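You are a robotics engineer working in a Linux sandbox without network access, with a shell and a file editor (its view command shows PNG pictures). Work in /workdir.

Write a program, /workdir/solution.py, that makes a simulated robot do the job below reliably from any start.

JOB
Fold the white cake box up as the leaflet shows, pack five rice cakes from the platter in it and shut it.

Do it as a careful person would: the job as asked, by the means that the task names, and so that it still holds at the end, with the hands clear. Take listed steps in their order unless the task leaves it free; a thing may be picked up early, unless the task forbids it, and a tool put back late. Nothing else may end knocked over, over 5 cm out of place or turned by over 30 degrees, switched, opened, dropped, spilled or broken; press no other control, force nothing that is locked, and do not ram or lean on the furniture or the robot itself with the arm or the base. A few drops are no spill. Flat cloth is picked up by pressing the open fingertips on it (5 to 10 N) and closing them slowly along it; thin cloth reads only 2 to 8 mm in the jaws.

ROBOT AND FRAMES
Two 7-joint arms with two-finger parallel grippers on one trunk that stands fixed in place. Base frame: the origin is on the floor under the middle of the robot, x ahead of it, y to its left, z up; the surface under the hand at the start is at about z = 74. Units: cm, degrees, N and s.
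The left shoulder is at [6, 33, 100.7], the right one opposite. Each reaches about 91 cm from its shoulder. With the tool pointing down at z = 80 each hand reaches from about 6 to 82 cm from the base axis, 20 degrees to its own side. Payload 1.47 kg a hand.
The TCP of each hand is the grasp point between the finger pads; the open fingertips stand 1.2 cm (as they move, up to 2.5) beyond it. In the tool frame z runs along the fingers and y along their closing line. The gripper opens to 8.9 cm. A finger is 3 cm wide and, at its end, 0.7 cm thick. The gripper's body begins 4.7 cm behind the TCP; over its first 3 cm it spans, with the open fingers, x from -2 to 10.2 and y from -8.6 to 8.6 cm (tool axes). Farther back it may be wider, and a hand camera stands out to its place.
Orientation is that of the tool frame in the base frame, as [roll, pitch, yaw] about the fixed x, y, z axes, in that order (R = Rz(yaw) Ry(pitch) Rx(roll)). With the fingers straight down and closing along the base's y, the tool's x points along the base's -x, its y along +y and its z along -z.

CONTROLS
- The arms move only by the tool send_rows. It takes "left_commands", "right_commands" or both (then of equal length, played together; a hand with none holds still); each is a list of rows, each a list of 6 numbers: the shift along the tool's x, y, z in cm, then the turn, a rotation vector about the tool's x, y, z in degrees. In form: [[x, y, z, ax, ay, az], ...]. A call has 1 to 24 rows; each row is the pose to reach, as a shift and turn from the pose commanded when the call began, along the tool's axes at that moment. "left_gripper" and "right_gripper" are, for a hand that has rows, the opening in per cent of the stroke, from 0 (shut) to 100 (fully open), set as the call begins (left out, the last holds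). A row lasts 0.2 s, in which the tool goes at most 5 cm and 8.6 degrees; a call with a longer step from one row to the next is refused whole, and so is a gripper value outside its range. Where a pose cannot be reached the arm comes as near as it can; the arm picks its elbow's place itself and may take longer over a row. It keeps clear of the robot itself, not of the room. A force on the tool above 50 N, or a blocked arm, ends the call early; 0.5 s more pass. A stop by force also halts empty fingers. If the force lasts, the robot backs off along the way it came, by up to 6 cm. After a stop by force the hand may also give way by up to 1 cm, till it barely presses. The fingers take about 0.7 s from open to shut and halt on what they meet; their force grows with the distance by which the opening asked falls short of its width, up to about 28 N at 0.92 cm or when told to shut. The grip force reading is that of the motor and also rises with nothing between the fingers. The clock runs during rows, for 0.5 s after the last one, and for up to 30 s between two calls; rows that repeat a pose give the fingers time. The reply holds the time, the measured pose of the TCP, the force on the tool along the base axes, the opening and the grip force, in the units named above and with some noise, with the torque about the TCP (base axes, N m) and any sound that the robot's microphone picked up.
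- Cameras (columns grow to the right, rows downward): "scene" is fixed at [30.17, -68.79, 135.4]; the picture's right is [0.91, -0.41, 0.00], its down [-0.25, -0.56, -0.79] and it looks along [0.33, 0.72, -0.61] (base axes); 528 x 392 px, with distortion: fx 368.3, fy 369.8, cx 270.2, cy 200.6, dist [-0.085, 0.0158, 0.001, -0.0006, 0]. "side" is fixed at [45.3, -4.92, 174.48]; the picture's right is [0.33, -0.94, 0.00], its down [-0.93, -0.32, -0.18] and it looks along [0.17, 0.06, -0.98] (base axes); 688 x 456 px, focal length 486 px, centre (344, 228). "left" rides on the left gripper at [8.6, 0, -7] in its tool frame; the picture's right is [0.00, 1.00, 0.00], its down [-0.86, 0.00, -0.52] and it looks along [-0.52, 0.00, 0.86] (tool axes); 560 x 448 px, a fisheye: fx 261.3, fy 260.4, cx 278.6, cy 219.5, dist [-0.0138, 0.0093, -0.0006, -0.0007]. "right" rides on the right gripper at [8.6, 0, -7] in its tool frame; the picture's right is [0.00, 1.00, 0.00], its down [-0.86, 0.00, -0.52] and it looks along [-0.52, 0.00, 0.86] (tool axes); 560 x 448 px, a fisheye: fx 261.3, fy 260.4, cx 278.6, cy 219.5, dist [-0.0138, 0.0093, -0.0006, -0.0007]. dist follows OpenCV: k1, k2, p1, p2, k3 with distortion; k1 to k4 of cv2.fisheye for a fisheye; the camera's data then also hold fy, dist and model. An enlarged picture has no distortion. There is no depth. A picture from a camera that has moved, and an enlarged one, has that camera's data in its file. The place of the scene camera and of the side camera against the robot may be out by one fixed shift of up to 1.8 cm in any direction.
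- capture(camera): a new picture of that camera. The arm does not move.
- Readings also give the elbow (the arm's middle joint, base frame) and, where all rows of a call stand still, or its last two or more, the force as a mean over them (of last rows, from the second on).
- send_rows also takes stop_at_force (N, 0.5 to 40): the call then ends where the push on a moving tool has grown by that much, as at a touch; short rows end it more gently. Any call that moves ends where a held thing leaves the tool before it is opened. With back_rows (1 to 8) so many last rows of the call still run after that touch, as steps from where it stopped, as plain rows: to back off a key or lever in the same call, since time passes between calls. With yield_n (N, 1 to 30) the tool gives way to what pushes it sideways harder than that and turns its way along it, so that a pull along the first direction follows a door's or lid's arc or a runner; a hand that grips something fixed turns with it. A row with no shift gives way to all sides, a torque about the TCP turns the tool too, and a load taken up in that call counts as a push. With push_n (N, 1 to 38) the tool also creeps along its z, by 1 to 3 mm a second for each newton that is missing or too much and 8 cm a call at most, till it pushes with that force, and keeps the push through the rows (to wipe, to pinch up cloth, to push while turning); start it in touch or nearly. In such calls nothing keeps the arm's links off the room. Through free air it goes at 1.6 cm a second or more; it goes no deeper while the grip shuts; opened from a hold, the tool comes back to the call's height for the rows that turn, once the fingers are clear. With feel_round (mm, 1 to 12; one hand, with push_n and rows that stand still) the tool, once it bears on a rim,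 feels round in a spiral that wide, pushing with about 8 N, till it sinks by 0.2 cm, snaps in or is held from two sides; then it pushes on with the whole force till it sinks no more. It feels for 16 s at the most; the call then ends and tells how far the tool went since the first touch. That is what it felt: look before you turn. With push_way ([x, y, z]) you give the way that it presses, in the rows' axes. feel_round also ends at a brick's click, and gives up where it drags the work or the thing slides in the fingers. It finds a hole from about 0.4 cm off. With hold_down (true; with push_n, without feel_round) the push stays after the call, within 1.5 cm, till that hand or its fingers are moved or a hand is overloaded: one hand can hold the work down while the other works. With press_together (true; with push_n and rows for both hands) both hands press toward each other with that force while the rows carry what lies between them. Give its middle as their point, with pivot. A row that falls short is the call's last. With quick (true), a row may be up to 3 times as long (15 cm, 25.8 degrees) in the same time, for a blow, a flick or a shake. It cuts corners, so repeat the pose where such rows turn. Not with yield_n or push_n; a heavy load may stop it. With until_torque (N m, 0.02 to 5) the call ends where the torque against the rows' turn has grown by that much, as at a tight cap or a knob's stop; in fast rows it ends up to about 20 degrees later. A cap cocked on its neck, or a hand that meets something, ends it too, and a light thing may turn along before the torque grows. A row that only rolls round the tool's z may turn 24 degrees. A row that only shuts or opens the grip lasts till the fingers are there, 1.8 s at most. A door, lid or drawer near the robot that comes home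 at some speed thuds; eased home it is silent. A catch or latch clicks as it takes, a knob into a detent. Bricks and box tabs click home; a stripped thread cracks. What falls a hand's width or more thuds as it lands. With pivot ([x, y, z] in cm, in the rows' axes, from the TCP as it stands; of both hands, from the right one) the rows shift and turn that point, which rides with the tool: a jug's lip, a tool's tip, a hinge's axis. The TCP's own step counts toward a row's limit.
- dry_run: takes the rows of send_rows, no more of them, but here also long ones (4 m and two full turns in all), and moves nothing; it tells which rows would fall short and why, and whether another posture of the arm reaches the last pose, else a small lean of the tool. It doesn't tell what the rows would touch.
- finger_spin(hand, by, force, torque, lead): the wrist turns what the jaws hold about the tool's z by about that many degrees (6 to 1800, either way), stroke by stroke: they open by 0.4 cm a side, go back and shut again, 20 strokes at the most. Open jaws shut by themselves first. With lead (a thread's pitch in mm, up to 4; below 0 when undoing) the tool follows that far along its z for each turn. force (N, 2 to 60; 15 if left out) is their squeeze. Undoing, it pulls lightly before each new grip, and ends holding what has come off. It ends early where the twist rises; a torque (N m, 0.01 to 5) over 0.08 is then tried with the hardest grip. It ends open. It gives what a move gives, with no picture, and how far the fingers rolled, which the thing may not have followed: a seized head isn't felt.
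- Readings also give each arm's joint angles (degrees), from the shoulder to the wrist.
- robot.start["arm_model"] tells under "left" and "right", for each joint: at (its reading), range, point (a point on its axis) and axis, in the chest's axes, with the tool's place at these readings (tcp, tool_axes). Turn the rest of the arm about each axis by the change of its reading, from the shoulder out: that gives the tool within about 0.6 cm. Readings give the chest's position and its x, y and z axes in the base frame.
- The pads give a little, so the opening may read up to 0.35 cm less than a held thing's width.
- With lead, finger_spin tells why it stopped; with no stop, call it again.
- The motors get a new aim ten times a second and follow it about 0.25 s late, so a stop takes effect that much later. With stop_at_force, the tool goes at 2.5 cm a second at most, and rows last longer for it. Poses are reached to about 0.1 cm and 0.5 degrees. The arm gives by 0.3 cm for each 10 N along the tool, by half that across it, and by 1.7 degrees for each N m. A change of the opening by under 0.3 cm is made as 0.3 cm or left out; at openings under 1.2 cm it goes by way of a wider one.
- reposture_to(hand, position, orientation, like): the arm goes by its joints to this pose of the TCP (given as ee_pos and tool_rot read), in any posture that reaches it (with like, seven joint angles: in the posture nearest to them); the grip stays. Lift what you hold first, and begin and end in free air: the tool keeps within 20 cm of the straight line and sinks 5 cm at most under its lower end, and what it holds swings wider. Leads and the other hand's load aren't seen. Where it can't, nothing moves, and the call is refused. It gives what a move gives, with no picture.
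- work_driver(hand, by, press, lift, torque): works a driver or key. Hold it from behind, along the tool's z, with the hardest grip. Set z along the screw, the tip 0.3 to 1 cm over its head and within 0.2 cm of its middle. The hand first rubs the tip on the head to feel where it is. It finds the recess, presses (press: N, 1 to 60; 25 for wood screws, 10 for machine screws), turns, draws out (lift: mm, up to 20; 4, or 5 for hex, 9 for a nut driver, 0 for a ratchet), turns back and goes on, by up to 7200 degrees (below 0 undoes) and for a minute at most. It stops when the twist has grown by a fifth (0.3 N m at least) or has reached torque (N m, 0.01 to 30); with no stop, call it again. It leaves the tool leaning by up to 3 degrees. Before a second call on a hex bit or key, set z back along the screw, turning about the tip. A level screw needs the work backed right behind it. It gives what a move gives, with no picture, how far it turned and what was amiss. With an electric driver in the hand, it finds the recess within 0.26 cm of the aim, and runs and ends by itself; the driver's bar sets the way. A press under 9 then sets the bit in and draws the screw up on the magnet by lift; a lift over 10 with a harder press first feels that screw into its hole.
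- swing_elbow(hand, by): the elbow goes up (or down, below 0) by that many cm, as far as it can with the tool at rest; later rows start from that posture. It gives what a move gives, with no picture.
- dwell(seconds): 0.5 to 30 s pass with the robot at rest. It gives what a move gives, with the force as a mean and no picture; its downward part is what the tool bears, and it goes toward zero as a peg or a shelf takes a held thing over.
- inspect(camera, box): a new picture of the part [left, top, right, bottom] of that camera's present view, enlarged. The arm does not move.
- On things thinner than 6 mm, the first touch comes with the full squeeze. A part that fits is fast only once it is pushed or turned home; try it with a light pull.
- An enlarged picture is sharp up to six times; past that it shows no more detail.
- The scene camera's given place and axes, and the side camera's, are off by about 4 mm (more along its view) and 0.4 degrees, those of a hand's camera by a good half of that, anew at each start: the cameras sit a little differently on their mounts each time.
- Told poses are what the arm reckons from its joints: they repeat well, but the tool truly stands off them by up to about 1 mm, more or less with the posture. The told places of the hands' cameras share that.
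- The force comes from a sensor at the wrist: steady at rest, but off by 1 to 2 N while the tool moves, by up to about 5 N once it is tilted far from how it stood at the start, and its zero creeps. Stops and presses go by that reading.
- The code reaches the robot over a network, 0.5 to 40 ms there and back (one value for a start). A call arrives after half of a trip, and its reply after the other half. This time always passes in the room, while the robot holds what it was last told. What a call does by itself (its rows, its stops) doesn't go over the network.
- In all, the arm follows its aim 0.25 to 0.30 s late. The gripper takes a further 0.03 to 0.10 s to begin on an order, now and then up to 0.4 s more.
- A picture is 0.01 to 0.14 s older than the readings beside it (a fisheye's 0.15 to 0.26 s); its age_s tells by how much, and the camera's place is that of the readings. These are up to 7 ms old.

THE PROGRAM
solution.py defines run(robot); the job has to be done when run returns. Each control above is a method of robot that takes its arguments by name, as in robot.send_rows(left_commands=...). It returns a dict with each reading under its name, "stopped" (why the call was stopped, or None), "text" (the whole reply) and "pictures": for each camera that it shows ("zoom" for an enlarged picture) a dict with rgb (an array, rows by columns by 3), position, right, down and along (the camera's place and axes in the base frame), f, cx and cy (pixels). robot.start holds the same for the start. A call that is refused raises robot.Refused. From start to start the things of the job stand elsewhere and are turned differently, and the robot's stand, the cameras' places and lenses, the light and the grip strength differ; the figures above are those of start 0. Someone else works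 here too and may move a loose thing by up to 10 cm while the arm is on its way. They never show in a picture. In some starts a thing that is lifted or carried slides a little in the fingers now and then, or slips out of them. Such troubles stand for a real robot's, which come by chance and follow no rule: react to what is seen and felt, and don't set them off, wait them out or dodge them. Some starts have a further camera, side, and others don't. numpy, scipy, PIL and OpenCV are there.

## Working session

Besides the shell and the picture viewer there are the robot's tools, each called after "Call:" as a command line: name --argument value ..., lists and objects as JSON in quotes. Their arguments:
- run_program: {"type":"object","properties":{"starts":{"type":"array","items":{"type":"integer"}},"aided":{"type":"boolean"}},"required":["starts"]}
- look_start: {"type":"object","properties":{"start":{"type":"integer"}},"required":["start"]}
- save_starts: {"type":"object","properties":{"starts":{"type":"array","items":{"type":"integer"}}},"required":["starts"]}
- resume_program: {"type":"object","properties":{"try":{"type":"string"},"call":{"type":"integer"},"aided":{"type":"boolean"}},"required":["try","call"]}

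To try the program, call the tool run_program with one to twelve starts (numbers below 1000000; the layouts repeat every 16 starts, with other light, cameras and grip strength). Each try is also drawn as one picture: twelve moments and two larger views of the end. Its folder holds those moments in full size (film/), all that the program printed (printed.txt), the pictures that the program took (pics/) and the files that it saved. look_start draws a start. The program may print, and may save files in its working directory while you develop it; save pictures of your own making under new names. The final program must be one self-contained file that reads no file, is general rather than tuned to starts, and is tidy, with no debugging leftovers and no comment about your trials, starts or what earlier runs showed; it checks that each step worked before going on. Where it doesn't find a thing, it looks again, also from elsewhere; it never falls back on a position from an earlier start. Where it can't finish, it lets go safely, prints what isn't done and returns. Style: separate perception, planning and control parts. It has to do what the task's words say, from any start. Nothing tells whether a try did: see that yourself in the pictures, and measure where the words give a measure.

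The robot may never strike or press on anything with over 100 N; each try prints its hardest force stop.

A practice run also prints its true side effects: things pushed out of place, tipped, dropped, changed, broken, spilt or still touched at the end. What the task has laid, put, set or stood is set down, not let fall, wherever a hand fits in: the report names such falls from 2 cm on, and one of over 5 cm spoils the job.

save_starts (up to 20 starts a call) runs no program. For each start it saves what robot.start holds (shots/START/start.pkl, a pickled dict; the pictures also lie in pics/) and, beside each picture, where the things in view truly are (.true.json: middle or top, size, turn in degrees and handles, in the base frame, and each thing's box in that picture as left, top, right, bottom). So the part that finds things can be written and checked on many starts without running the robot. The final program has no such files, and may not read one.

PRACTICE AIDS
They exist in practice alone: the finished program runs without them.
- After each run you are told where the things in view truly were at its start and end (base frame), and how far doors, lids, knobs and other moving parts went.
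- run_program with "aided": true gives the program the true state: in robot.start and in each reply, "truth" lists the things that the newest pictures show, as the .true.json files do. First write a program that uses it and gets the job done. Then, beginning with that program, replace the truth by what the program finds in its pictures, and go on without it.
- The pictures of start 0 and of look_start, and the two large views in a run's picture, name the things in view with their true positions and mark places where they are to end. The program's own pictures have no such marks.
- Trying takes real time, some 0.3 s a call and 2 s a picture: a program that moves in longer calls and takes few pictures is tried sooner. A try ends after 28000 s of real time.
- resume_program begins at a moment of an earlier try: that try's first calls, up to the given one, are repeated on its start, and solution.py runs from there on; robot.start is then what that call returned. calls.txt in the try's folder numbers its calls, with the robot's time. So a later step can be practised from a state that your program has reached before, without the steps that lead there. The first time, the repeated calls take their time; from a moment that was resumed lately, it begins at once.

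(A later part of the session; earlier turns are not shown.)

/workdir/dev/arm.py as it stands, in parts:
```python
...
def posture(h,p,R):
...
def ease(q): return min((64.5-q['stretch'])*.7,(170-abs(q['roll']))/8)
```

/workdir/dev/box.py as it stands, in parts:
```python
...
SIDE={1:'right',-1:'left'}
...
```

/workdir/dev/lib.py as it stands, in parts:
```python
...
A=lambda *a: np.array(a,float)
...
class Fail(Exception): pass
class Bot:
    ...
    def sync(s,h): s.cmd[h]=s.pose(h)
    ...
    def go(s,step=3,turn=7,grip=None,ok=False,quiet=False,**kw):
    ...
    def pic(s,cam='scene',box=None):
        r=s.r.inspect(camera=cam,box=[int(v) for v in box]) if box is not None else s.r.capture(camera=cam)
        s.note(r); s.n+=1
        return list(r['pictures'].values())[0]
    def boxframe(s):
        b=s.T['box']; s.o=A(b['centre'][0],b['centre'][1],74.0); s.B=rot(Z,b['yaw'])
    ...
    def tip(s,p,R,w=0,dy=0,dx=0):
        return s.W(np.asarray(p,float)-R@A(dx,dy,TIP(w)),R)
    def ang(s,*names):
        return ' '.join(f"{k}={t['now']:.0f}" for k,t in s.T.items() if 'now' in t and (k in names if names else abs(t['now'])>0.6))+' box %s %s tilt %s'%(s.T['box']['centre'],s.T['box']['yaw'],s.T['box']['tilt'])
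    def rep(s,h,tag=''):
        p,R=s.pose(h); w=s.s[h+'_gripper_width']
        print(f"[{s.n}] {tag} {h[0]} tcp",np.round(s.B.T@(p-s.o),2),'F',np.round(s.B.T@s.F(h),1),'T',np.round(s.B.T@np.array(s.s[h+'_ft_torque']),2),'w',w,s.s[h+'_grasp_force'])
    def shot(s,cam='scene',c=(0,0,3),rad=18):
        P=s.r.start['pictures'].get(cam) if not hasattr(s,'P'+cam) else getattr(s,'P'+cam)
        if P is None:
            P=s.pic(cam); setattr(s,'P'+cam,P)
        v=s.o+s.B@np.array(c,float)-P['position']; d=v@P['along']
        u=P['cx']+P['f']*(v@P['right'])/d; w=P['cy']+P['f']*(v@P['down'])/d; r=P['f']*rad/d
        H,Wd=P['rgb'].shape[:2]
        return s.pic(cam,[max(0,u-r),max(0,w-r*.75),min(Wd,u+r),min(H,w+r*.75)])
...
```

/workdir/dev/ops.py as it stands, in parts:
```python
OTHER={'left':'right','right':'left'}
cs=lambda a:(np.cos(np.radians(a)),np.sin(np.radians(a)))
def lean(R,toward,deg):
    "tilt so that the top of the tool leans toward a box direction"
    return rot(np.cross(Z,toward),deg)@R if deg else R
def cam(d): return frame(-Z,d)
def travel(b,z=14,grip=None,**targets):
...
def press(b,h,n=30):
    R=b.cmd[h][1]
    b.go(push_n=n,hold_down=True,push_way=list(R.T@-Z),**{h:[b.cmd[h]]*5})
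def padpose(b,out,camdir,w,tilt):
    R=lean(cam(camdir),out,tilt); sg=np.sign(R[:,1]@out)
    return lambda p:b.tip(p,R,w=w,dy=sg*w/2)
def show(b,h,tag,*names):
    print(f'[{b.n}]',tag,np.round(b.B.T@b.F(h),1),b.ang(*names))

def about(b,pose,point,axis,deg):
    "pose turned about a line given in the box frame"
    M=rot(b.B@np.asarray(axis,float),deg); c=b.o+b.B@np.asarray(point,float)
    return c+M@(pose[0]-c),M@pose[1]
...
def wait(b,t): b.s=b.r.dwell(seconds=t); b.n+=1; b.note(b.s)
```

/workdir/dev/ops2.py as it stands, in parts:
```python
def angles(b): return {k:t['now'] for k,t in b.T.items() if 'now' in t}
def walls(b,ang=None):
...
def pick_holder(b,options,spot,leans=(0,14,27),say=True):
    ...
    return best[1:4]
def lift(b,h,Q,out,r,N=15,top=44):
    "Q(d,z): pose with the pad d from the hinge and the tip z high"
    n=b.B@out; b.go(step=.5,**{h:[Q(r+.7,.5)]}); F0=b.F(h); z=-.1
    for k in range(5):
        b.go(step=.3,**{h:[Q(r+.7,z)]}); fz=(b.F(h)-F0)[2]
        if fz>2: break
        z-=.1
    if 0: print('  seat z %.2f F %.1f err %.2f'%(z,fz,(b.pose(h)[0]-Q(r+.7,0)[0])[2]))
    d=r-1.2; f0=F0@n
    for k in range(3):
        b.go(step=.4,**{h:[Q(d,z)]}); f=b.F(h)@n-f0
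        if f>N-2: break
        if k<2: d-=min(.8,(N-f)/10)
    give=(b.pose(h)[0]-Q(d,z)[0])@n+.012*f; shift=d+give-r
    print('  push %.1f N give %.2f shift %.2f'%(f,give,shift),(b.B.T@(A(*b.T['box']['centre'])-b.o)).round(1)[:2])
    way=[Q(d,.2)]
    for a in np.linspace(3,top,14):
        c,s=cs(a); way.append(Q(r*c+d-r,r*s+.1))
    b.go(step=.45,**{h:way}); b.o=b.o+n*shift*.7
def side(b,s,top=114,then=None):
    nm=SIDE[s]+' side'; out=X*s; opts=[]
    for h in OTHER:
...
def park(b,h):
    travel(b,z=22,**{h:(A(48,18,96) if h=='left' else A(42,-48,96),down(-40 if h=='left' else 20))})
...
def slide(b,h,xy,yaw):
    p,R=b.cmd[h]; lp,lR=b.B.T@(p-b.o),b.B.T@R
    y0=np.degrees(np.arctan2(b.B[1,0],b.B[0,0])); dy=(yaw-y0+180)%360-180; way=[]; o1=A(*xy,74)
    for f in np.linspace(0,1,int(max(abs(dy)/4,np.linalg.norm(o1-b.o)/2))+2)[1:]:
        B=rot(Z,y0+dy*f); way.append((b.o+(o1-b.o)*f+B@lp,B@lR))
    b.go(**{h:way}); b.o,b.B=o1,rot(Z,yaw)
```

```bash
cd /workdir; python3 - <<'E'
s=open('dev/ops2.py').read()
s=s.replace("def angles(b): return {k:t['now'] for k,t in b.T.items() if 'now' in t}","def angles(b): return {**getattr(b,'A',{}),**{k:t['now'] for k,t in b.T.items() if 'now' in t}}")
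s+='''
TRAY={'left side':81,'right side':81,**{f'{a} {c} ear':88 for a in('left','right') for c in('front','back')}}
FR=('front wall','wall top','inner wall')
def front(b):
    out=-Y; hinge=A(0,-8.15,0); opts=[]
    def inner(c,d,z,tilt,w):
        R=lean(cam(X*c),out,tilt); return b.tip(hinge+out*d+Z*z,R,w,dy=-np.sign(R[:,1]@out)*w/2)
    for h in OTHER:
        for c in(1,-1):
            P=padpose(b,out,X*c,6,4.5)
            opts.append((h,[(*P(hinge+out*d+Z*z),6) for d,z in((11,0),(0,8),(-3.5,5.5))]+[(*inner(c,-3.9,5.6,30,4.7),4.7),(*inner(c,-1,1.5,0,1),1)],c))
    h,c,hp=pick_holder(b,opts,(0,5.5),leans=(14,27)); o=OTHER[h]
    P=padpose(b,out,X*c,6,4.5); Q=lambda d,z:P(hinge+out*d+Z*z)
    travel(b,grip={h:6,o:0},**{h:Q(11.2,1),o:hp}); press(b,o)
    b.pic(h); b.boxframe(); lift(b,h,Q,out,10.15,N=11,top=35); b.pic(h); show(b,h,'lifted',*FR)
    b.go(step=.8,**{h:[Q(10.8,5.5),Q(10.8,1.2)]}); show(b,h,'rest',*FR)
    way=[Q(9.3,1.2),Q(8.8,2.6),Q(7.6,4.4),Q(6,6),Q(4,7.4),Q(2,8.2),Q(0,8.5)]
    b.go(step=.8,**{h:way}); b.pic(h); show(b,h,'up',*FR)
    b.go(step=.6,**{h:[Q(3.3*cs(a)[0],5.5+3.1*cs(a)[1]) for a in range(105,171,13)]}); wait(b,6); b.pic(h); show(b,h,'over',*FR,'left side','right side')
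    b.go(step=1.2,**{h:[Q(-1,9),Q(1,11.5)]}); show(b,h,'rest',*FR)
    b.go(grip={h:4.7},**{h:[inner(c,6.5,11.5,30,4.7),inner(c,6.5,7.2,30,4.7)]}); b.pic(h); show(b,h,'rest',*FR)
    b.go(step=.7,**{h:[inner(c,d,z,30,4.7) for d,z in((2,7.8),(0,8.3),(-2,8),(-3.3,7))]}); show(b,h,'again',*FR)
    for a,tilt in((0,30),(20,22),(40,12),(55,5),(68,0),(79,0),(90,0)):
        g=cs((90+a)/2); ca,sa=cs(a); d=-.66*g[1]-3.4*ca-.15*sa; z=4.97+.66*g[0]-3.4*sa+.15*ca; w=(.15-d)/cs(tilt)[0]
        b.go(step=.4,turn=3,grip={h:w},**{h:[inner(c,d,z,tilt,w)]}); b.pic(h); show(b,h,'a=%d w=%.2f'%(a,b.s[h+'_gripper_width']),*FR,'left side','right side')
        if a in(0,40,90): b.shot(c=(0,-7,3),rad=13)
    b.go(grip={h:3},**{h:[b.cmd[h]]*2}); p,R=b.cmd[h]; b.go(**{h:[(p+Z*8,R)]}); b.pic(h); show(b,h,'end')
'''
open('dev/ops2.py','w').write(s)
E
cat > dev/e11.py <<'E'
def run(robot):
    b=Bot(robot); b.A=dict(TRAY); b.pic('scene'); b.boxframe()
    front(b); park(b,'right'); b.shot(c=(0,-3,3),rad=15); print(b.n,b.ang())
E
dev/mk dev/arm.py dev/box.py dev/ops.py dev/ops2.py dev/e11.py
```

```text
(no output)
```

Call:
resume_program --try "030_start7" --call 103 --aided true

```text
start 7: the program ran to its end; ended at 296 s after 44 calls; force stops 0; side effects: none; picture: runs/031_start7/film.png
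truly, at the start (base frame, cm): white cake box middle [56.7, -8.0, 74.1], turned -169.0 degrees; rice cake middle [51.6, 15.8, 76.1], turned -143.0 degrees; white cake box inside top [56.7, -8.1, 74.3], turned -169.0 degrees; rice cake middle [47.1, 22.6, 76.1], turned 150.0 degrees; rice cake middle [52.2, 28.9, 76.1], turned 83.0 degrees; rice cake middle [59.8, 26.1, 76.1], turned 16.0 degrees; rice cake middle [59.4, 18.0, 76.1], turned -76.0 degrees; platter middle [54.0, 22.3, 74.5], turned -164.0 degrees; white cake box right side middle [45.8, -10.0, 74.1], turned to -0.0 degrees (shut 90.0, open 0.0); white cake box right front ear middle [43.8, 0.6, 74.1], turned to -0.0 degrees (shut 90.0, open 0.0); white cake box inner wall middle [53.7, 7.8, 74.1], turned to -0.0 degrees (shut 90.0, open 0.0); white cake box right back ear middle [47.8, -20.3, 74.1], turned to 0.0 degrees (shut 90.0, open 0.0); white cake box wall top middle [54.2, 5.1, 74.1], turned to -0.0 degrees (shut 90.0, open 0.0); white cake box front wall middle [54.7, 2.4, 74.1], turned to -0.0 degrees (shut 90.0, open 0.0); white cake box back wall middle [58.6, -18.4, 74.1], turned to -0.0 degrees (shut 90.0, open 0.0); white cake box right lid wing middle [50.7, -30.4, 74.1], turned to 0.0 degrees (shut 90.0, open 0.0)
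truly, at the end (base frame, cm): white cake box middle [46.8, -12.9, 74.1], turned -180.0 degrees; rice cake middle [51.6, 15.8, 76.1], turned -143.0 degrees; white cake box inside top [46.8, -13.0, 74.3], turned -180.0 degrees; rice cake middle [47.1, 22.6, 76.1], turned 150.0 degrees; rice cake middle [52.2, 28.9, 76.1], turned 83.0 degrees; rice cake middle [59.8, 26.1, 76.1], turned 16.0 degrees; rice cake middle [59.4, 18.0, 76.1], turned -76.0 degrees; white cake box right front ear middle [40.6, -5.0, 77.0], turned to 87.6 degrees (shut 90.0, open 0.0); white cake box left front ear middle [52.8, -4.8, 76.9], turned to 86.5 degrees (shut 90.0, open 0.0); white cake box front wall middle [46.7, -2.3, 74.3], turned to 4.0 degrees (shut 90.0, open 0.0); white cake box wall top middle [46.7, 0.4, 74.5], turned to -1.5 degrees (shut 90.0, open 0.0); white cake box inner wall middle [46.7, 3.1, 74.6], turned to -1.2 degrees (shut 90.0, open 0.0); white cake box right side middle [37.8, -12.9, 76.5], turned to 81.0 degrees (shut 90.0, open 0.0); white cake box left side middle [55.8, -12.8, 76.5], turned to 81.8 degrees (shut 90.0, open 0.0); white cake box right back ear middle [40.5, -20.9, 76.9], turned to 87.5 degrees (shut 90.0, open 0.0); white cake box left back ear middle [53.2, -20.8, 76.9], turned to 87.4 degrees (shut 90.0, open 0.0)
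truly, parts that move: white cake box right side turns from 90 (shut) to 0 (open) degrees: -0 at the start, -0 to 136.5 on the way, 81 at the end; white cake box right front ear turns from 90 (shut) to 0 (open) degrees: -0 at the start, -2.8 to 147.7 on the way, 87.6 at the end; white cake box inner wall turns from 90 (shut) to 0 (open) degrees: -0 at the start, -1.3 to 13.4 on the way, -1.2 at the end; white cake box right back ear turns from 90 (shut) to 0 (open) degrees: 0 at the start, -2.9 to 147.6 on the way, 87.5 at the end; white cake box wall top turns from 90 (shut) to 0 (open) degrees: -0 at the start, -1.6 to 14.7 on the way, -1.5 at the end; white cake box front wall turns from 90 (shut) to 0 (open) degrees: -0 at the start, -0 to 22.4 on the way, 4 at the end; white cake box back wall turns from 90 (shut) to 0 (open) degrees: -0 at the start, -0 to 0.4 on the way, 0.3 at the end; white cake box right lid wing turns from 90 (shut) to 0 (open) degrees: 0 at the start, 0 to 0 on the way, 0 at the end
plan 0.5 left -1 (27, 90, 90)
  push 12.4 N give 0.98 shift -0.22 [-0.1  0. ]
[11] lifted [-0.6 -4.9  1.2] inner wall=13 wall top=15 front wall=22 box [46.7, -12.9, 74.1] -180.0 tilt 0
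[12] rest [-0.3 -0.2 -0.3] inner wall=-1 wall top=-2 front wall=4 box [46.8, -12.9, 74.1] -180.0 tilt 0
[14] up [-0.6 -0.3 -0.3] inner wall=-1 wall top=-2 front wall=4 box [46.8, -12.9, 74.1] -180.0 tilt 0
[17] over [-0.2 -0.1 -0.1] inner wall=-1 wall top=-2 front wall=4 right side=81 left side=82 box [46.9, -12.9, 74.1] -180.0 tilt 0
[18] rest [-0.6  0.   0. ] inner wall=-1 wall top=-2 front wall=4 box [46.9, -12.9, 74.1] -180.0 tilt 0
[20] rest [-0.4 -0.2 -0.3] inner wall=-1 wall top=-2 front wall=4 box [46.9, -12.9, 74.1] -180.0 tilt 0
[21] again [-0.8 -0.3 -0.4] inner wall=-1 wall top=-2 front wall=4 box [46.9, -12.9, 74.1] -180.0 tilt 0
[23] a=0 w=4.72 [-0.1 -0.2 -0.3] inner wall=-1 wall top=-2 front wall=4 right side=81 left side=82 box [46.9, -12.8, 74.1] -180.0 tilt 0
[26] a=20 w=4.20 [-0.2 -0.2 -0.2] inner wall=-1 wall top=-2 front wall=4 right side=81 left side=82 box [46.9, -12.8, 74.1] -180.0 tilt 0
[28] a=40 w=3.52 [-0.2 -0.1 -0.4] inner wall=-1 wall top=-2 front wall=4 right side=81 left side=82 box [46.9, -12.8, 74.1] -180.0 tilt 0
[31] a=55 w=2.79 [-0.  -0.1  0. ] inner wall=-1 wall top=-2 front wall=4 right side=81 left side=82 box [46.9, -12.8, 74.1] -180.0 tilt 0
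[33] a=68 w=2.20 [-0.3 -0.3  0. ] inner wall=-1 wall top=-2 front wall=4 right side=81 left side=82 box [46.9, -12.8, 74.1] -180.0 tilt 0
[35] a=79 w=1.60 [-0.2  0.  -0.5] inner wall=-1 wall top=-2 front wall=4 right side=81 left side=82 box [46.9, -12.8, 74.1] -180.0 tilt 0
[37] a=90 w=1.00 [-0.2  0.   0.2] inner wall=-1 wall top=-2 front wall=4 right side=81 left side=82 box [46.9, -12.8, 74.1] -180.0 tilt 0
[41] end [-0.2 -0.2 -0.4] inner wall=-1 wall top=-2 front wall=4 left lid wing=1 left front ear=86 right back ear=88 left back ear=87 right side=81 left side=82 right front ear=88 box [46.9, -12.8, 74.1] -180.0 tilt 0
44 inner wall=-1 wall top=-2 front wall=4 left lid wing=1 left front ear=86 right back ear=88 left back ear=87 right side=81 left side=82 right front ear=88 box [46.8, -12.9, 74.1] -180.0 tilt 0
```

```bash
cd /workdir; python3 - <<'E'
s=open('dev/ops2.py').read()
s=s.replace("def lift(b,h,Q,out,r,N=15,top=44):","def lift(b,h,Q,out,r,N=15,top=44,curl=None):")
s=s.replace("        c,s=cs(a); way.append(Q(r*c+d-r,r*s+.1))","""        c,s=cs(a)
        if curl:
            e,t=curl(a); way.append(Q(e[0]+(d-r)*(.35+.65*cs(t)[0]),e[1]+.1-.3*cs(t)[1]))
        else: way.append(Q(r*c+d-r,r*s+.1))""")
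s=s.replace("N=11,top=35)","N=11,top=36,curl=lambda a:(4.82*A(*cs(a))+.66*A(*cs(a*1.66))+4.67*A(*cs(a*2.25)),a*2.25))")
old=s[s.index("    b.go(step=.8,**{h:[Q(10.8,5.5)"):s.index("    b.go(step=1.2,**{h:[Q(-1,9)")]
new='''    P=padpose(b,out,X*c,6,14)
    b.go(step=1,**{h:[Q(8,8),Q(11,6),Q(11,.4)]}); show(b,h,'rest',*FR)
    b.go(step=.8,**{h:[Q(*k) for k in((9.4,.4),(8.8,2),(7.6,4),(5.8,5.8),(3.8,6.9))]}); b.pic(h); show(b,h,'up',*FR)
    b.go(step=.6,**{h:[Q(*k) for k in((1.5,7.4),(-1,7.2),(-3.2,6.2))]}); wait(b,6); b.pic(h); show(b,h,'over',*FR,'left side','right side')
    if angles(b)['front wall']<60: raise Fail('front')
'''
s=s.replace(old,new).replace("[Q(-1,9),Q(1,11.5)]","[Q(-1,7.2),Q(1.5,7.4),Q(4,7.4)]").replace("inner(c,6.5,11.5,30,4.7),inner(c,6.5,7.2,30,4.7)","Q(11,7.4),inner(c,6.5,6.8,30,4.7)").replace("((2,7.8),(0,8.3),(-2,8),(-3.3,7))","((3.8,7),(1.5,7.5),(-1,7.3),(-3.2,6.3))")
open('dev/ops2.py','w').write(s)
E
dev/mk dev/arm.py dev/box.py dev/ops.py dev/ops2.py dev/e11.py
```

```text
(no output)
```

Call:
resume_program --try "030_start7" --call 103 --aided true

```text
start 7: the program ran to its end; ended at 301 s after 46 calls; force stops 0; side effects: none; picture: runs/032_start7/film.png
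truly, at the start (base frame, cm): white cake box middle [56.7, -8.0, 74.1], turned -169.0 degrees; rice cake middle [51.6, 15.8, 76.1], turned -143.0 degrees; white cake box inside top [56.7, -8.1, 74.3], turned -169.0 degrees; rice cake middle [47.1, 22.6, 76.1], turned 150.0 degrees; rice cake middle [52.2, 28.9, 76.1], turned 83.0 degrees; rice cake middle [59.8, 26.1, 76.1], turned 16.0 degrees; rice cake middle [59.4, 18.0, 76.1], turned -76.0 degrees; platter middle [54.0, 22.3, 74.5], turned -164.0 degrees; white cake box right side middle [45.8, -10.0, 74.1], turned to -0.0 degrees (shut 90.0, open 0.0); white cake box right front ear middle [43.8, 0.6, 74.1], turned to -0.0 degrees (shut 90.0, open 0.0); white cake box inner wall middle [53.7, 7.8, 74.1], turned to -0.0 degrees (shut 90.0, open 0.0); white cake box right back ear middle [47.8, -20.3, 74.1], turned to 0.0 degrees (shut 90.0, open 0.0); white cake box wall top middle [54.2, 5.1, 74.1], turned to -0.0 degrees (shut 90.0, open 0.0); white cake box front wall middle [54.7, 2.4, 74.1], turned to -0.0 degrees (shut 90.0, open 0.0); white cake box back wall middle [58.6, -18.4, 74.1], turned to -0.0 degrees (shut 90.0, open 0.0); white cake box right lid wing middle [50.7, -30.4, 74.1], turned to 0.0 degrees (shut 90.0, open 0.0)
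truly, at the end (base frame, cm): white cake box middle [46.8, -13.0, 74.1], turned -180.0 degrees; rice cake middle [51.6, 15.8, 76.1], turned -143.0 degrees; white cake box inside top [46.8, -13.1, 74.3], turned -180.0 degrees; rice cake middle [47.1, 22.6, 76.1], turned 150.0 degrees; rice cake middle [52.2, 28.9, 76.1], turned 83.0 degrees; rice cake middle [59.8, 26.1, 76.1], turned 16.0 degrees; rice cake middle [59.4, 18.0, 76.1], turned -76.0 degrees; white cake box inner wall middle [46.8, -3.9, 80.0], turned to 35.2 degrees (shut 90.0, open 0.0); white cake box wall top middle [46.8, -1.9, 78.2], turned to 56.3 degrees (shut 90.0, open 0.0); white cake box front wall middle [46.8, -3.3, 76.0], turned to 51.0 degrees (shut 90.0, open 0.0); white cake box right front ear middle [40.7, -5.1, 77.0], turned to 87.9 degrees (shut 90.0, open 0.0); white cake box left front ear middle [52.9, -5.0, 76.9], turned to 86.7 degrees (shut 90.0, open 0.0); white cake box right side middle [37.8, -13.0, 76.5], turned to 81.1 degrees (shut 90.0, open 0.0); white cake box left side middle [55.8, -12.9, 76.5], turned to 81.9 degrees (shut 90.0, open 0.0); white cake box right back ear middle [40.5, -20.9, 76.9], turned to 87.5 degrees (shut 90.0, open 0.0); white cake box left back ear middle [53.2, -20.9, 76.9], turned to 87.4 degrees (shut 90.0, open 0.0)
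truly, parts that move: white cake box right side turns from 90 (shut) to 0 (open) degrees: -0 at the start, -0 to 90.5 on the way, 81.1 at the end; white cake box right front ear turns from 90 (shut) to 0 (open) degrees: -0 at the start, -0 to 107.8 on the way, 87.9 at the end; white cake box inner wall turns from 90 (shut) to 0 (open) degrees: -0 at the start, -1.6 to 67.2 on the way, 35.2 at the end; white cake box right back ear turns from 90 (shut) to 0 (open) degrees: 0 at the start, 0 to 87.6 on the way, 87.5 at the end; white cake box wall top turns from 90 (shut) to 0 (open) degrees: -0 at the start, -0 to 98.5 on the way, 56.3 at the end; white cake box front wall turns from 90 (shut) to 0 (open) degrees: -0 at the start, -0 to 91.5 on the way, 51 at the end; white cake box back wall turns from 90 (shut) to 0 (open) degrees: -0 at the start, -0 to 0.4 on the way, 0.4 at the end; white cake box right lid wing turns from 90 (shut) to 0 (open) degrees: 0 at the start, 0 to 0 on the way, 0 at the end
plan 0.5 left -1 (27, 90, 90)
  push 12.5 N give 0.92 shift -0.28 [-0.1  0. ]
[11] lifted [-0.3 -0.3  0.1] inner wall=-2 wall top=4 front wall=0 box [46.7, -12.9, 74.1] -180.0 tilt 0
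[12] rest [-0.  -0.1  0. ] inner wall=-2 wall top=4 front wall=0 box [46.7, -12.9, 74.1] -180.0 tilt 0
[14] up [-0.5 -2.6  0. ] inner wall=13 wall top=65 front wall=20 box [46.8, -13.0, 74.1] -180.0 tilt 0
[17] over [ 0.1 -1.3  2.5] inner wall=10 wall top=85 front wall=69 right side=82 left side=82 box [46.9, -13.0, 74.1] -180.0 tilt 0
[18] rest [-0.4 -0.2 -0.4] inner wall=2 wall top=49 front wall=38 box [46.9, -13.0, 74.1] -180.0 tilt 0
[20] rest [-0.5 -0.2 -0.4] inner wall=2 wall top=49 front wall=38 box [46.9, -13.0, 74.1] -180.0 tilt 0
[21] again [ 0.3 -1.6  1. ] inner wall=5 wall top=71 front wall=85 box [46.9, -13.0, 74.1] -180.0 tilt 0
[23] a=0 w=4.76 [-0.2 -1.5  3. ] inner wall=7 wall top=71 front wall=92 right side=84 left side=82 box [46.9, -13.0, 74.1] -180.0 tilt 0
  !25 stopped in row 3 (left hand): the held thing left the tool; the commanded pose is now the measured one
[27] a=20 w=4.12 [-1.3 -0.7  2.6] inner wall=9 wall top=92 front wall=91 right side=90 left side=82 box [46.9, -13.0, 74.1] -180.0 tilt 0
[29] a=40 w=3.48 [ 0.6 -2.4  7.3] inner wall=20 wall top=98 front wall=91 right side=90 left side=82 box [46.9, -13.0, 74.1] -180.0 tilt 0
[32] a=55 w=2.60 [ 2.  -4.8 10.4] inner wall=41 wall top=98 front wall=91 right side=90 left side=82 box [46.9, -13.0, 74.1] -180.0 tilt 0
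  !33 stopped in row 2 (left hand): the held thing left the tool; the commanded pose is now the measured one
[35] a=68 w=2.27 [-0.8  1.4  2.7] inner wall=56 wall top=98 front wall=90 right side=90 left side=82 box [46.9, -13.0, 74.1] -180.0 tilt 0
[37] a=79 w=2.00 [0.4 1.  6.3] inner wall=63 wall top=96 front wall=89 right side=90 left side=82 box [46.9, -13.0, 74.1] -180.0 tilt 0
[39] a=90 w=1.96 [-0.4  3.4  7.1] inner wall=67 wall top=93 front wall=89 right side=90 left side=82 box [46.9, -13.0, 74.1] -180.0 tilt 0
[43] end [-0.3 -0.2  0. ] inner wall=35 wall top=56 front wall=51 left lid wing=1 left front ear=87 right back ear=88 left back ear=87 right side=81 left side=82 right front ear=88 box [47.0, -13.0, 74.1] -180.0 tilt 0
46 inner wall=35 wall top=56 front wall=51 left lid wing=1 left front ear=87 right back ear=88 left back ear=87 right side=81 left side=82 right front ear=88 box [46.8, -13.0, 74.1] -180.0 tilt 0
```

```bash
cd /workdir; tail -12 runs/032_start7/calls.txt | tr '\n' ';'; ls runs/032_start7/pics | grep png | tr '\n' ' '; cat dev/mont.py
```

```text
138 289.0 s capture;139 290.5 s send_rows;140 290.5 s capture;141 291.8 s send_rows;142 291.8 s capture;143 291.9 s inspect;144 293.4 s send_rows;145 294.7 s send_rows;146 294.8 s capture;147 296.7 s send_rows;148 301.4 s send_rows;149 301.5 s inspect;132_scene.png 133_scene.png 137_left.png 144_left.png 148_left.png 151_left.png 155_left.png 158_left.png 159_zoom.png 162_left.png 164_left.png 165_zoom.png 167_left.png 170_left.png 172_left.png 175_left.png 176_zoom.png 179_left.png 182_zoom.png import sys,glob,numpy as np
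from PIL import Image,ImageDraw
d=sorted(glob.glob('/workdir/runs/*'))[-1] if sys.argv[1]=='last' else glob.glob('/workdir/runs/'+sys.argv[1]+'*')[0]
pat=sys.argv[2] if len(sys.argv)>2 else '*'
cols=int(sys.argv[3]) if len(sys.argv)>3 else 3
w=int(sys.argv[4]) if len(sys.argv)>4 else 480
fs=[f for f in sorted(glob.glob(d+'/pics/'+pat+'.png')) if '/000_' not in f]
if len(sys.argv)>5: fs=eval('fs['+sys.argv[5]+']')
h=w*3//4
M=Image.new('RGB',(cols*w,((len(fs)+cols-1)//cols)*h))
for i,f in enumerate(fs):
    im=Image.open(f).convert('RGB').resize((w,h),Image.LANCZOS); ImageDraw.Draw(im).text((3,3),f.split('/')[-1][:-4],fill=(255,0,0)); M.paste(im,(i%cols*w,i//cols*h))
M.save('/workdir/pics/m.png'); print(d,len(fs))
```

```bash
cd /workdir; python3 dev/mont.py last '1[5-7]*' 3 560 '3:12'
```

```text
/workdir/runs/032_start7 9
```

View /workdir/pics/m.png

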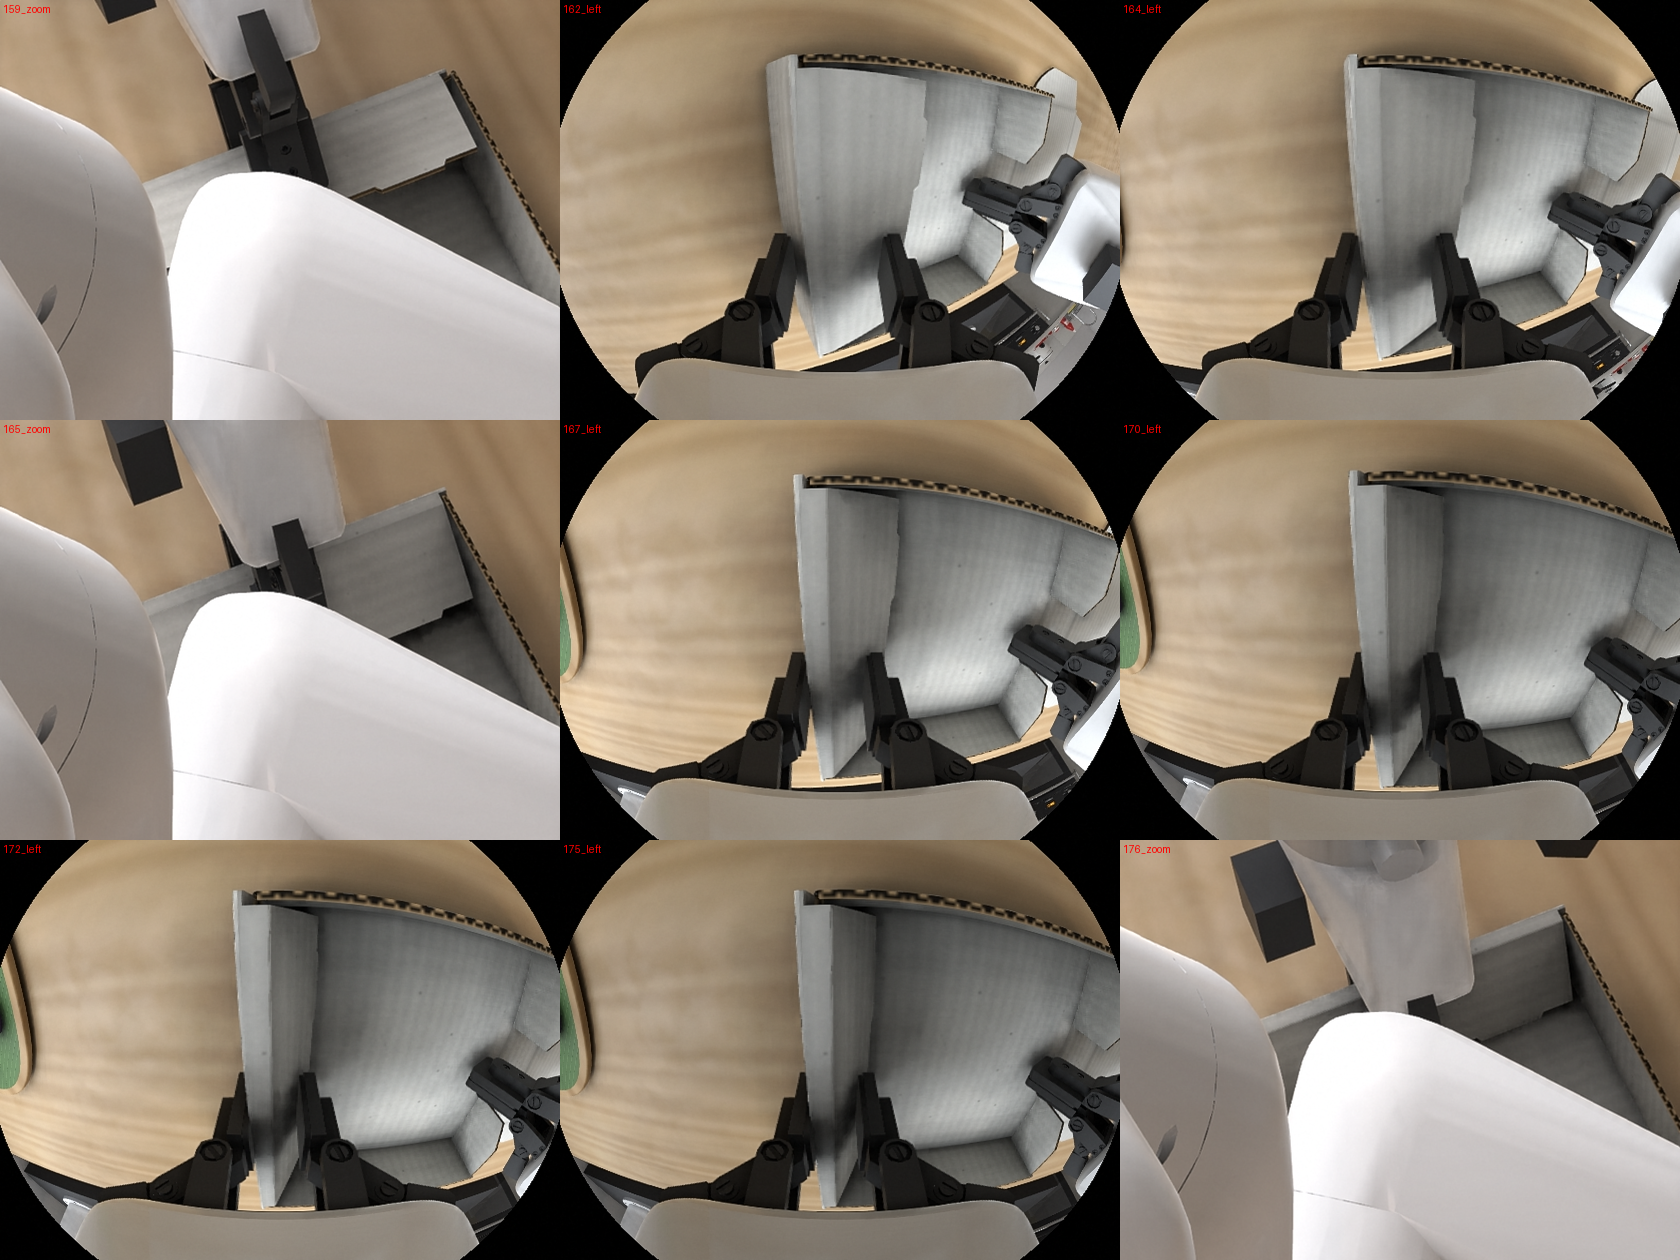

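```bash
cd /workdir; cat > dev/e12.py <<'E'
def run(robot):
    b=Bot(robot); b.A=dict(TRAY); b.pic('scene'); b.boxframe(); h='left'
    def st(t):
        b.pic(h); b.rep(h,t); print('    ',b.ang(*FR,'left front ear','right front ear'))
    st('start'); g=b.tip(A(0,-7.82,1.3),cam(-X),0)
    b.go(grip={h:0},**{h:[b.cmd[h]]*4}); st('shut')
    b.go(step=.2,**{h:[(b.cmd[h][0]+Z*.3,b.cmd[h][1])]}); st('up')
    b.go(step=.2,**{h:[(b.cmd[h][0]+Z*.3,b.cmd[h][1])]}); st('up')
    b.go(grip={h:3},**{h:[b.cmd[h]]*2}); b.go(step=.4,**{h:[b.tip(A(0,-6.85,.9),cam(-X),3)]}); st('low')
    b.go(grip={h:0},step=.5,**{h:[b.tip(A(0,-7.82,.9),cam(-X),1)]*4}); st('shut')
    b.go(grip={h:3},**{h:[b.cmd[h]]*2}); st('open')
E
dev/mk dev/arm.py dev/box.py dev/ops.py dev/ops2.py dev/e12.py
```

```text
(no output)
```

Call:
resume_program --try "032_start7" --call 141 --aided true

```text
start 7: the program ran to its end; ended at 302 s after 15 calls; force stops 0; side effects: cake box is still touched; picture: runs/033_start7/film.png
truly, at the start (base frame, cm): white cake box middle [56.7, -8.0, 74.1], turned -169.0 degrees; rice cake middle [51.6, 15.8, 76.1], turned -143.0 degrees; white cake box inside top [56.7, -8.1, 74.3], turned -169.0 degrees; rice cake middle [47.1, 22.6, 76.1], turned 150.0 degrees; rice cake middle [52.2, 28.9, 76.1], turned 83.0 degrees; rice cake middle [59.8, 26.1, 76.1], turned 16.0 degrees; rice cake middle [59.4, 18.0, 76.1], turned -76.0 degrees; platter middle [54.0, 22.3, 74.5], turned -164.0 degrees; white cake box right side middle [45.8, -10.0, 74.1], turned to -0.0 degrees (shut 90.0, open 0.0); white cake box right front ear middle [43.8, 0.6, 74.1], turned to -0.0 degrees (shut 90.0, open 0.0); white cake box inner wall middle [53.7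, 7.8, 74.1], turned to -0.0 degrees (shut 90.0, open 0.0); white cake box right back ear middle [47.8, -20.3, 74.1], turned to 0.0 degrees (shut 90.0, open 0.0); white cake box wall top middle [54.2, 5.1, 74.1], turned to -0.0 degrees (shut 90.0, open 0.0); white cake box front wall middle [54.7, 2.4, 74.1], turned to -0.0 degrees (shut 90.0, open 0.0); white cake box back wall middle [58.6, -18.4, 74.1], turned to -0.0 degrees (shut 90.0, open 0.0); white cake box right lid wing middle [50.7, -30.4, 74.1], turned to 0.0 degrees (shut 90.0, open 0.0)
truly, at the end (base frame, cm): white cake box middle [47.0, -12.9, 74.1], turned -180.0 degrees; rice cake middle [51.6, 15.8, 76.1], turned -143.0 degrees; white cake box inside top [47.0, -13.0, 74.3], turned -180.0 degrees; rice cake middle [59.8, 26.1, 76.1], turned 16.0 degrees; rice cake middle [59.4, 18.0, 76.1], turned -76.0 degrees; white cake box inner wall middle [46.9, -5.4, 76.7], turned to 102.8 degrees (shut 90.0, open 0.0); white cake box front wall middle [46.9, -4.7, 76.6], turned to 89.6 degrees (shut 90.0, open 0.0); white cake box wall top middle [46.9, -5.0, 79.0], turned to 76.1 degrees (shut 90.0, open 0.0); white cake box back wall middle [47.0, -23.4, 74.2], turned to 0.5 degrees (shut 90.0, open 0.0); white cake box right front ear middle [41.1, -5.1, 76.6], turned to 89.6 degrees (shut 90.0, open 0.0); white cake box left front ear middle [52.7, -5.0, 76.6], turned to 89.6 degrees (shut 90.0, open 0.0); white cake box right back ear middle [41.0, -20.8, 76.6], turned to 87.5 degrees (shut 90.0, open 0.0); white cake box left back ear middle [53.0, -20.8, 76.6], turned to 87.4 degrees (shut 90.0, open 0.0); white cake box right side middle [38.3, -12.9, 76.6], turned to 88.5 degrees (shut 90.0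, open 0.0); white cake box left side middle [55.7, -12.8, 76.6], turned to 88.5 degrees (shut 90.0, open 0.0); white cake box lid middle [47.1, -33.5, 74.2], turned to -0.5 degrees (shut 90.0, open 0.0)
truly, parts that move: white cake box right side turns from 90 (shut) to 0 (open) degrees: -0 at the start, -0 to 90.5 on the way, 88.5 at the end; white cake box right front ear turns from 90 (shut) to 0 (open) degrees: -0 at the start, -0 to 107.8 on the way, 89.6 at the end; white cake box inner wall turns from 90 (shut) to 0 (open) degrees: -0 at the start, -1.6 to 110 on the way, 102.8 at the end; white cake box right back ear turns from 90 (shut) to 0 (open) degrees: 0 at the start, 0 to 87.6 on the way, 87.5 at the end; white cake box wall top turns from 90 (shut) to 0 (open) degrees: -0 at the start, -0 to 98.5 on the way, 76.1 at the end; white cake box front wall turns from 90 (shut) to 0 (open) degrees: -0 at the start, -0 to 91.5 on the way, 89.6 at the end; white cake box back wall turns from 90 (shut) to 0 (open) degrees: -0 at the start, -0 to 0.7 on the way, 0.5 at the end; white cake box right lid wing turns from 90 (shut) to 0 (open) degrees: 0 at the start, 0 to 0 on the way, 0 at the end
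[2] start l tcp [ 0.35 -7.35  4.64] F [-0.4  3.4  7.1] T [ 0.4  -0.04  0.24] w 1.96 27.1
     wall top=93 inner wall=67 front wall=89 right front ear=90 left front ear=90 box [46.9, -13.0, 74.1] -180.0 tilt 0
[4] shut l tcp [ 0.34 -7.36  4.64] F [0.7 3.2 6.9] T [0.37 0.45 0.32] w 1.92 26.8
     wall top=93 inner wall=68 front wall=89 right front ear=90 left front ear=90 box [46.9, -13.0, 74.1] -180.0 tilt 0
[6] up l tcp [ 0.34 -7.38  4.65] F [-1.8  5.4  2. ] T [0.46 0.05 0.22] w 1.92 26.6
     wall top=92 inner wall=69 front wall=89 right front ear=90 left front ear=90 box [47.0, -13.0, 74.1] -180.0 tilt 0
[8] up l tcp [ 0.36 -7.41  4.73] F [-2.9  6.4 -1.9] T [0.51 0.05 0.15] w 1.89 24.8
     wall top=89 inner wall=73 front wall=89 right front ear=90 left front ear=90 box [46.9, -12.9, 74.2] -180.0 tilt 0
[11] low l tcp [ 0.09 -7.29  2.87] F [0.3 0.5 2.2] T [ 0.15 -0.08  0.02] w 3.04 0.6
     wall top=92 inner wall=68 front wall=89 right front ear=90 left front ear=90 box [46.9, -12.9, 74.1] -180.0 tilt 0
[13] shut l tcp [ 0.04 -7.86  2.97] F [-2.5  8.1  0.7] T [ 0.31 -0.22  0.1 ] w 0.92 28.1
     wall top=70 inner wall=110 front wall=90 right front ear=90 left front ear=90 box [47.0, -12.9, 74.1] -180.0 tilt 0
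[15] open l tcp [ 0.08 -7.88  3.  ] F [-0.3 -0.4 -0.1] T [ 0.09 -0.04  0.  ] w 3.0 0.1
     wall top=76 inner wall=103 front wall=90 right front ear=90 left front ear=90 box [47.0, -12.9, 74.1] -180.0 tilt 0
```

```bash
cd /workdir; cat >> dev/ops2.py <<'E'
DONE={'left side':89,'right side':89,**{f'{a} {c} ear':88 for a in('left','right') for c in('front','back')},'front wall':90,'wall top':80,'inner wall':100}
def crease(b,nm,hinge,out,r,spot,top,N=15):
    opts=[]; ax=np.cross(out,Z); k=r/4.8
    for h in OTHER:
        for e in(1,-1):
            P=padpose(b,out,ax*e,6,4.5); g=b.tip(hinge+Z*1.3,cam(ax*e))
            opts.append((h,[(*P(hinge+out*d+Z*z),6) for d,z in((r+1,0),(r-1.2,0),(r*.6,3),(0,3))],e))
    h,e,hp=pick_holder(b,opts,spot); o=OTHER[h]
    P=padpose(b,out,ax*e,6,4.5); Q=lambda d,z:P(hinge+out*d+Z*z)
    travel(b,grip={h:6,o:0},**{h:Q(r+1,1),o:hp}); press(b,o)
    b.pic(h); b.boxframe(); lift(b,h,Q,out,r,N=N); b.pic(h)
    b.go(step=.8,**{h:[Q(r+.6,3*k),Q(r+.6,.2)]}); show(b,h,'rest',nm)
    if angles(b)[nm]<7: raise Fail('lift')
    b.go(step=.45,**{h:[Q(d*k,z*k) for d,z in((3.7,.2),(3.4,.8),(2.9,1.6),(2.2,2.2),(1.2,2.3),(.15,1.8))]})
    g=b.tip(hinge+Z*1.5,cam(ax*e),0); b.go(step=.8,grip={h:0},**{h:[g]*3})
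    b.go(**{o:[(b.cmd[o][0]+Z*12,b.cmd[o][1])]}); b.sync(o); park(b,o); c=hinge+Z*.15
    b.go(turn=4,**{h:[about(b,g,c,ax,a) for a in np.linspace(0,top-90,13)[1:]]}); wait(b,9); b.pic(h); show(b,h,'over',nm)
    b.go(turn=6,**{h:[about(b,g,c,ax,a) for a in np.linspace(top-90,top*.6-92,11)[1:]]})
    b.go(grip={h:3},**{h:[b.cmd[h]]*2}); b.pic(h); show(b,h,'rest',nm); b.A[nm]=angles(b)[nm]; b.boxframe()
E
cat > dev/e13.py <<'E'
def run(robot):
    b=Bot(robot); b.A=dict(DONE); b.pic('scene'); b.boxframe(); h='left'
    b.go(**{'right':[(b.cmd['right'][0]+Z*12,b.cmd['right'][1])]}); b.sync('right'); park(b,'right')
    b.go(grip={h:0},**{h:[b.cmd[h]]*2}); slide(b,h,(46,-2),180); b.go(grip={h:3},**{h:[b.cmd[h]]*2}); b.pic(h); b.boxframe()
    for s in(1,-1): crease(b,SIDE[s]+' lid wing',A(s*8.25,22,0),X*s,3.9,(-s*4.5,22),135)
    crease(b,'lid flap',A(0,28.25,0),Y,3.9,(0,16.5),135)
    park(b,'right'); b.shot(c=(0,10,3),rad=25); print(b.n,b.ang())
E
dev/mk dev/arm.py dev/box.py dev/ops.py dev/ops2.py dev/e13.py; tail -1 runs/033_start7/calls.txt
```

```text
156 301.9 s capture
```

Call:
resume_program --try "033_start7" --call 156 --aided true

```text
start 7: the program crashed; ended at 353 s after 28 calls; force stops 0; side effects: cake box right dust is still touched; picture: runs/034_start7/film.png
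truly, at the start (base frame, cm): white cake box middle [56.7, -8.0, 74.1], turned -169.0 degrees; rice cake middle [51.6, 15.8, 76.1], turned -143.0 degrees; white cake box inside top [56.7, -8.1, 74.3], turned -169.0 degrees; rice cake middle [47.1, 22.6, 76.1], turned 150.0 degrees; rice cake middle [52.2, 28.9, 76.1], turned 83.0 degrees; rice cake middle [59.8, 26.1, 76.1], turned 16.0 degrees; rice cake middle [59.4, 18.0, 76.1], turned -76.0 degrees; platter middle [54.0, 22.3, 74.5], turned -164.0 degrees; white cake box right side middle [45.8, -10.0, 74.1], turned to -0.0 degrees (shut 90.0, open 0.0); white cake box right front ear middle [43.8, 0.6, 74.1], turned to -0.0 degrees (shut 90.0, open 0.0); white cake box inner wall middle [53.7, 7.8, 74.1], turned to -0.0 degrees (shut 90.0, open 0.0); white cake box right back ear middle [47.8, -20.3, 74.1], turned to 0.0 degrees (shut 90.0, open 0.0); white cake box wall top middle [54.2, 5.1, 74.1], turned to -0.0 degrees (shut 90.0, open 0.0); white cake box front wall middle [54.7, 2.4, 74.1], turned to -0.0 degrees (shut 90.0, open 0.0); white cake box back wall middle [58.6, -18.4, 74.1], turned to -0.0 degrees (shut 90.0, open 0.0); white cake box right lid wing middle [50.7, -30.4, 74.1], turned to 0.0 degrees (shut 90.0, open 0.0)
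truly, at the end (base frame, cm): white cake box middle [46.3, -1.2, 74.2], turned 180.0 degrees; rice cake middle [51.6, 15.8, 76.1], turned -143.0 degrees; white cake box inside top [46.3, -1.4, 74.3], turned 180.0 degrees; rice cake middle [47.1, 22.6, 76.1], turned 150.0 degrees; rice cake middle [52.2, 28.9, 76.1], turned 83.0 degrees; rice cake middle [59.8, 26.1, 76.1], turned 16.0 degrees; rice cake middle [59.4, 18.0, 76.1], turned -76.0 degrees; white cake box right lid wing middle [38.9, -22.1, 75.8], turned to 116.8 degrees (shut 90.0, open 0.0); white cake box lid middle [46.3, -21.8, 74.2], turned to 0.0 degrees (shut 90.0, open 0.0); white cake box lid flap middle [46.3, -31.4, 74.2], turned to 0.3 degrees (shut 90.0, open 0.0); white cake box back wall middle [46.3, -11.8, 74.2], turned to -0.0 degrees (shut 90.0, open 0.0); white cake box right back ear middle [40.3, -9.2, 76.6], turned to 87.4 degrees (shut 90.0, open 0.0); white cake box left lid wing middle [56.3, -22.2, 74.2], turned to 0.7 degrees (shut 90.0, open 0.0); white cake box left back ear middle [52.3, -9.2, 76.6], turned to 87.3 degrees (shut 90.0, open 0.0); white cake box right side middle [37.6, -1.2, 76.6], turned to 88.7 degrees (shut 90.0, open 0.0); white cake box left side middle [55.0, -1.2, 76.6], turned to 88.7 degrees (shut 90.0, open 0.0)
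truly, parts that move: white cake box right side turns from 90 (shut) to 0 (open) degrees: -0 at the start, -0 to 89.7 on the way, 88.7 at the end; white cake box right front ear turns from 90 (shut) to 0 (open) degrees: -0 at the start, -0 to -0 on the way, -0 at the end; white cake box inner wall turns from 90 (shut) to 0 (open) degrees: -0 at the start, -0 to 110 on the way, 99.7 at the end; white cake box right back ear turns from 90 (shut) to 0 (open) degrees: 0 at the start, 0 to 87.5 on the way, 87.4 at the end; white cake box wall top turns from 90 (shut) to 0 (open) degrees: -0 at the start, -0 to 93.3 on the way, 78.6 at the end; white cake box front wall turns from 90 (shut) to 0 (open) degrees: -0 at the start, -0 to 90.4 on the way, 89.5 at the end; white cake box back wall turns from 90 (shut) to 0 (open) degrees: -0 at the start, -0.1 to 0.7 on the way, -0 at the end; white cake box right lid wing turns from 90 (shut) to 0 (open) degrees: 0 at the start, 0 to 116.8 on the way, 116.8 at the end
plan 2.0 left -1 (27, 135, 120)
  push 13.5 N give 1.44 shift -0.84 [-0.7  0.1]
[22] rest [-0.7 -0.1  0. ] right lid wing=20 box [46.8, -1.5, 74.2] -180.0 tilt 0
  !28 left hand out of reach, approached as far as the arm can: row 9 (row 9: the arm is stretched; short by 0.5 cm and 6.0 degrees)
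Traceback (most recent call last):
  File "solution.py", line 351, in run
    for s in(1,-1): crease(b,SIDE[s]+' lid wing',A(s*8.25,22,0),X*s,3.9,(-s*4.5,22),135)
                    ~~~~~~^^^^^^^^^^^^^^^^^^^^^^^^^^^^^^^^^^^^^^^^^^^^^^^^^^^^^^^^^^^^^^
  File "solution.py", line 344, in crease
    b.go(turn=4,**{h:[about(b,g,c,ax,a) for a in np.linspace(0,top-90,13)[1:]]}); wait(b,9); b.pic(h); show(b,h,'over',nm)
    ~~~~^^^^^^^^^^^^^^^^^^^^^^^^^^^^^^^^^^^^^^^^^^^^^^^^^^^^^^^^^^^^^^^^^^^^^^^^
  File "solution.py", line 52, in go
    if not ok and not ('stop_at_force' in kw and not short): raise Fail(s.s['stopped'] or 'short')
                                                             ^^^^^^^^^^^^^^^^^^^^^^^^^^^^^^^^^^^^^
<run_path>.Fail: short
```

```bash
cd /workdir; python3 - <<'E'
s=open('dev/ops2.py').read()
s=s.replace("            opts.append((h,[(*P(hinge+out*d+Z*z),6) for d,z in((r+1,0)","            if ease(posture(h,*about(b,g,hinge,ax,top-90)))>.5: opts.append((h,[(*P(hinge+out*d+Z*z),6) for d,z in((r+1,0)")
open('dev/ops2.py','w').write(s)
E
dev/mk dev/arm.py dev/box.py dev/ops.py dev/ops2.py dev/e13.py
```

```text
(no output)
```

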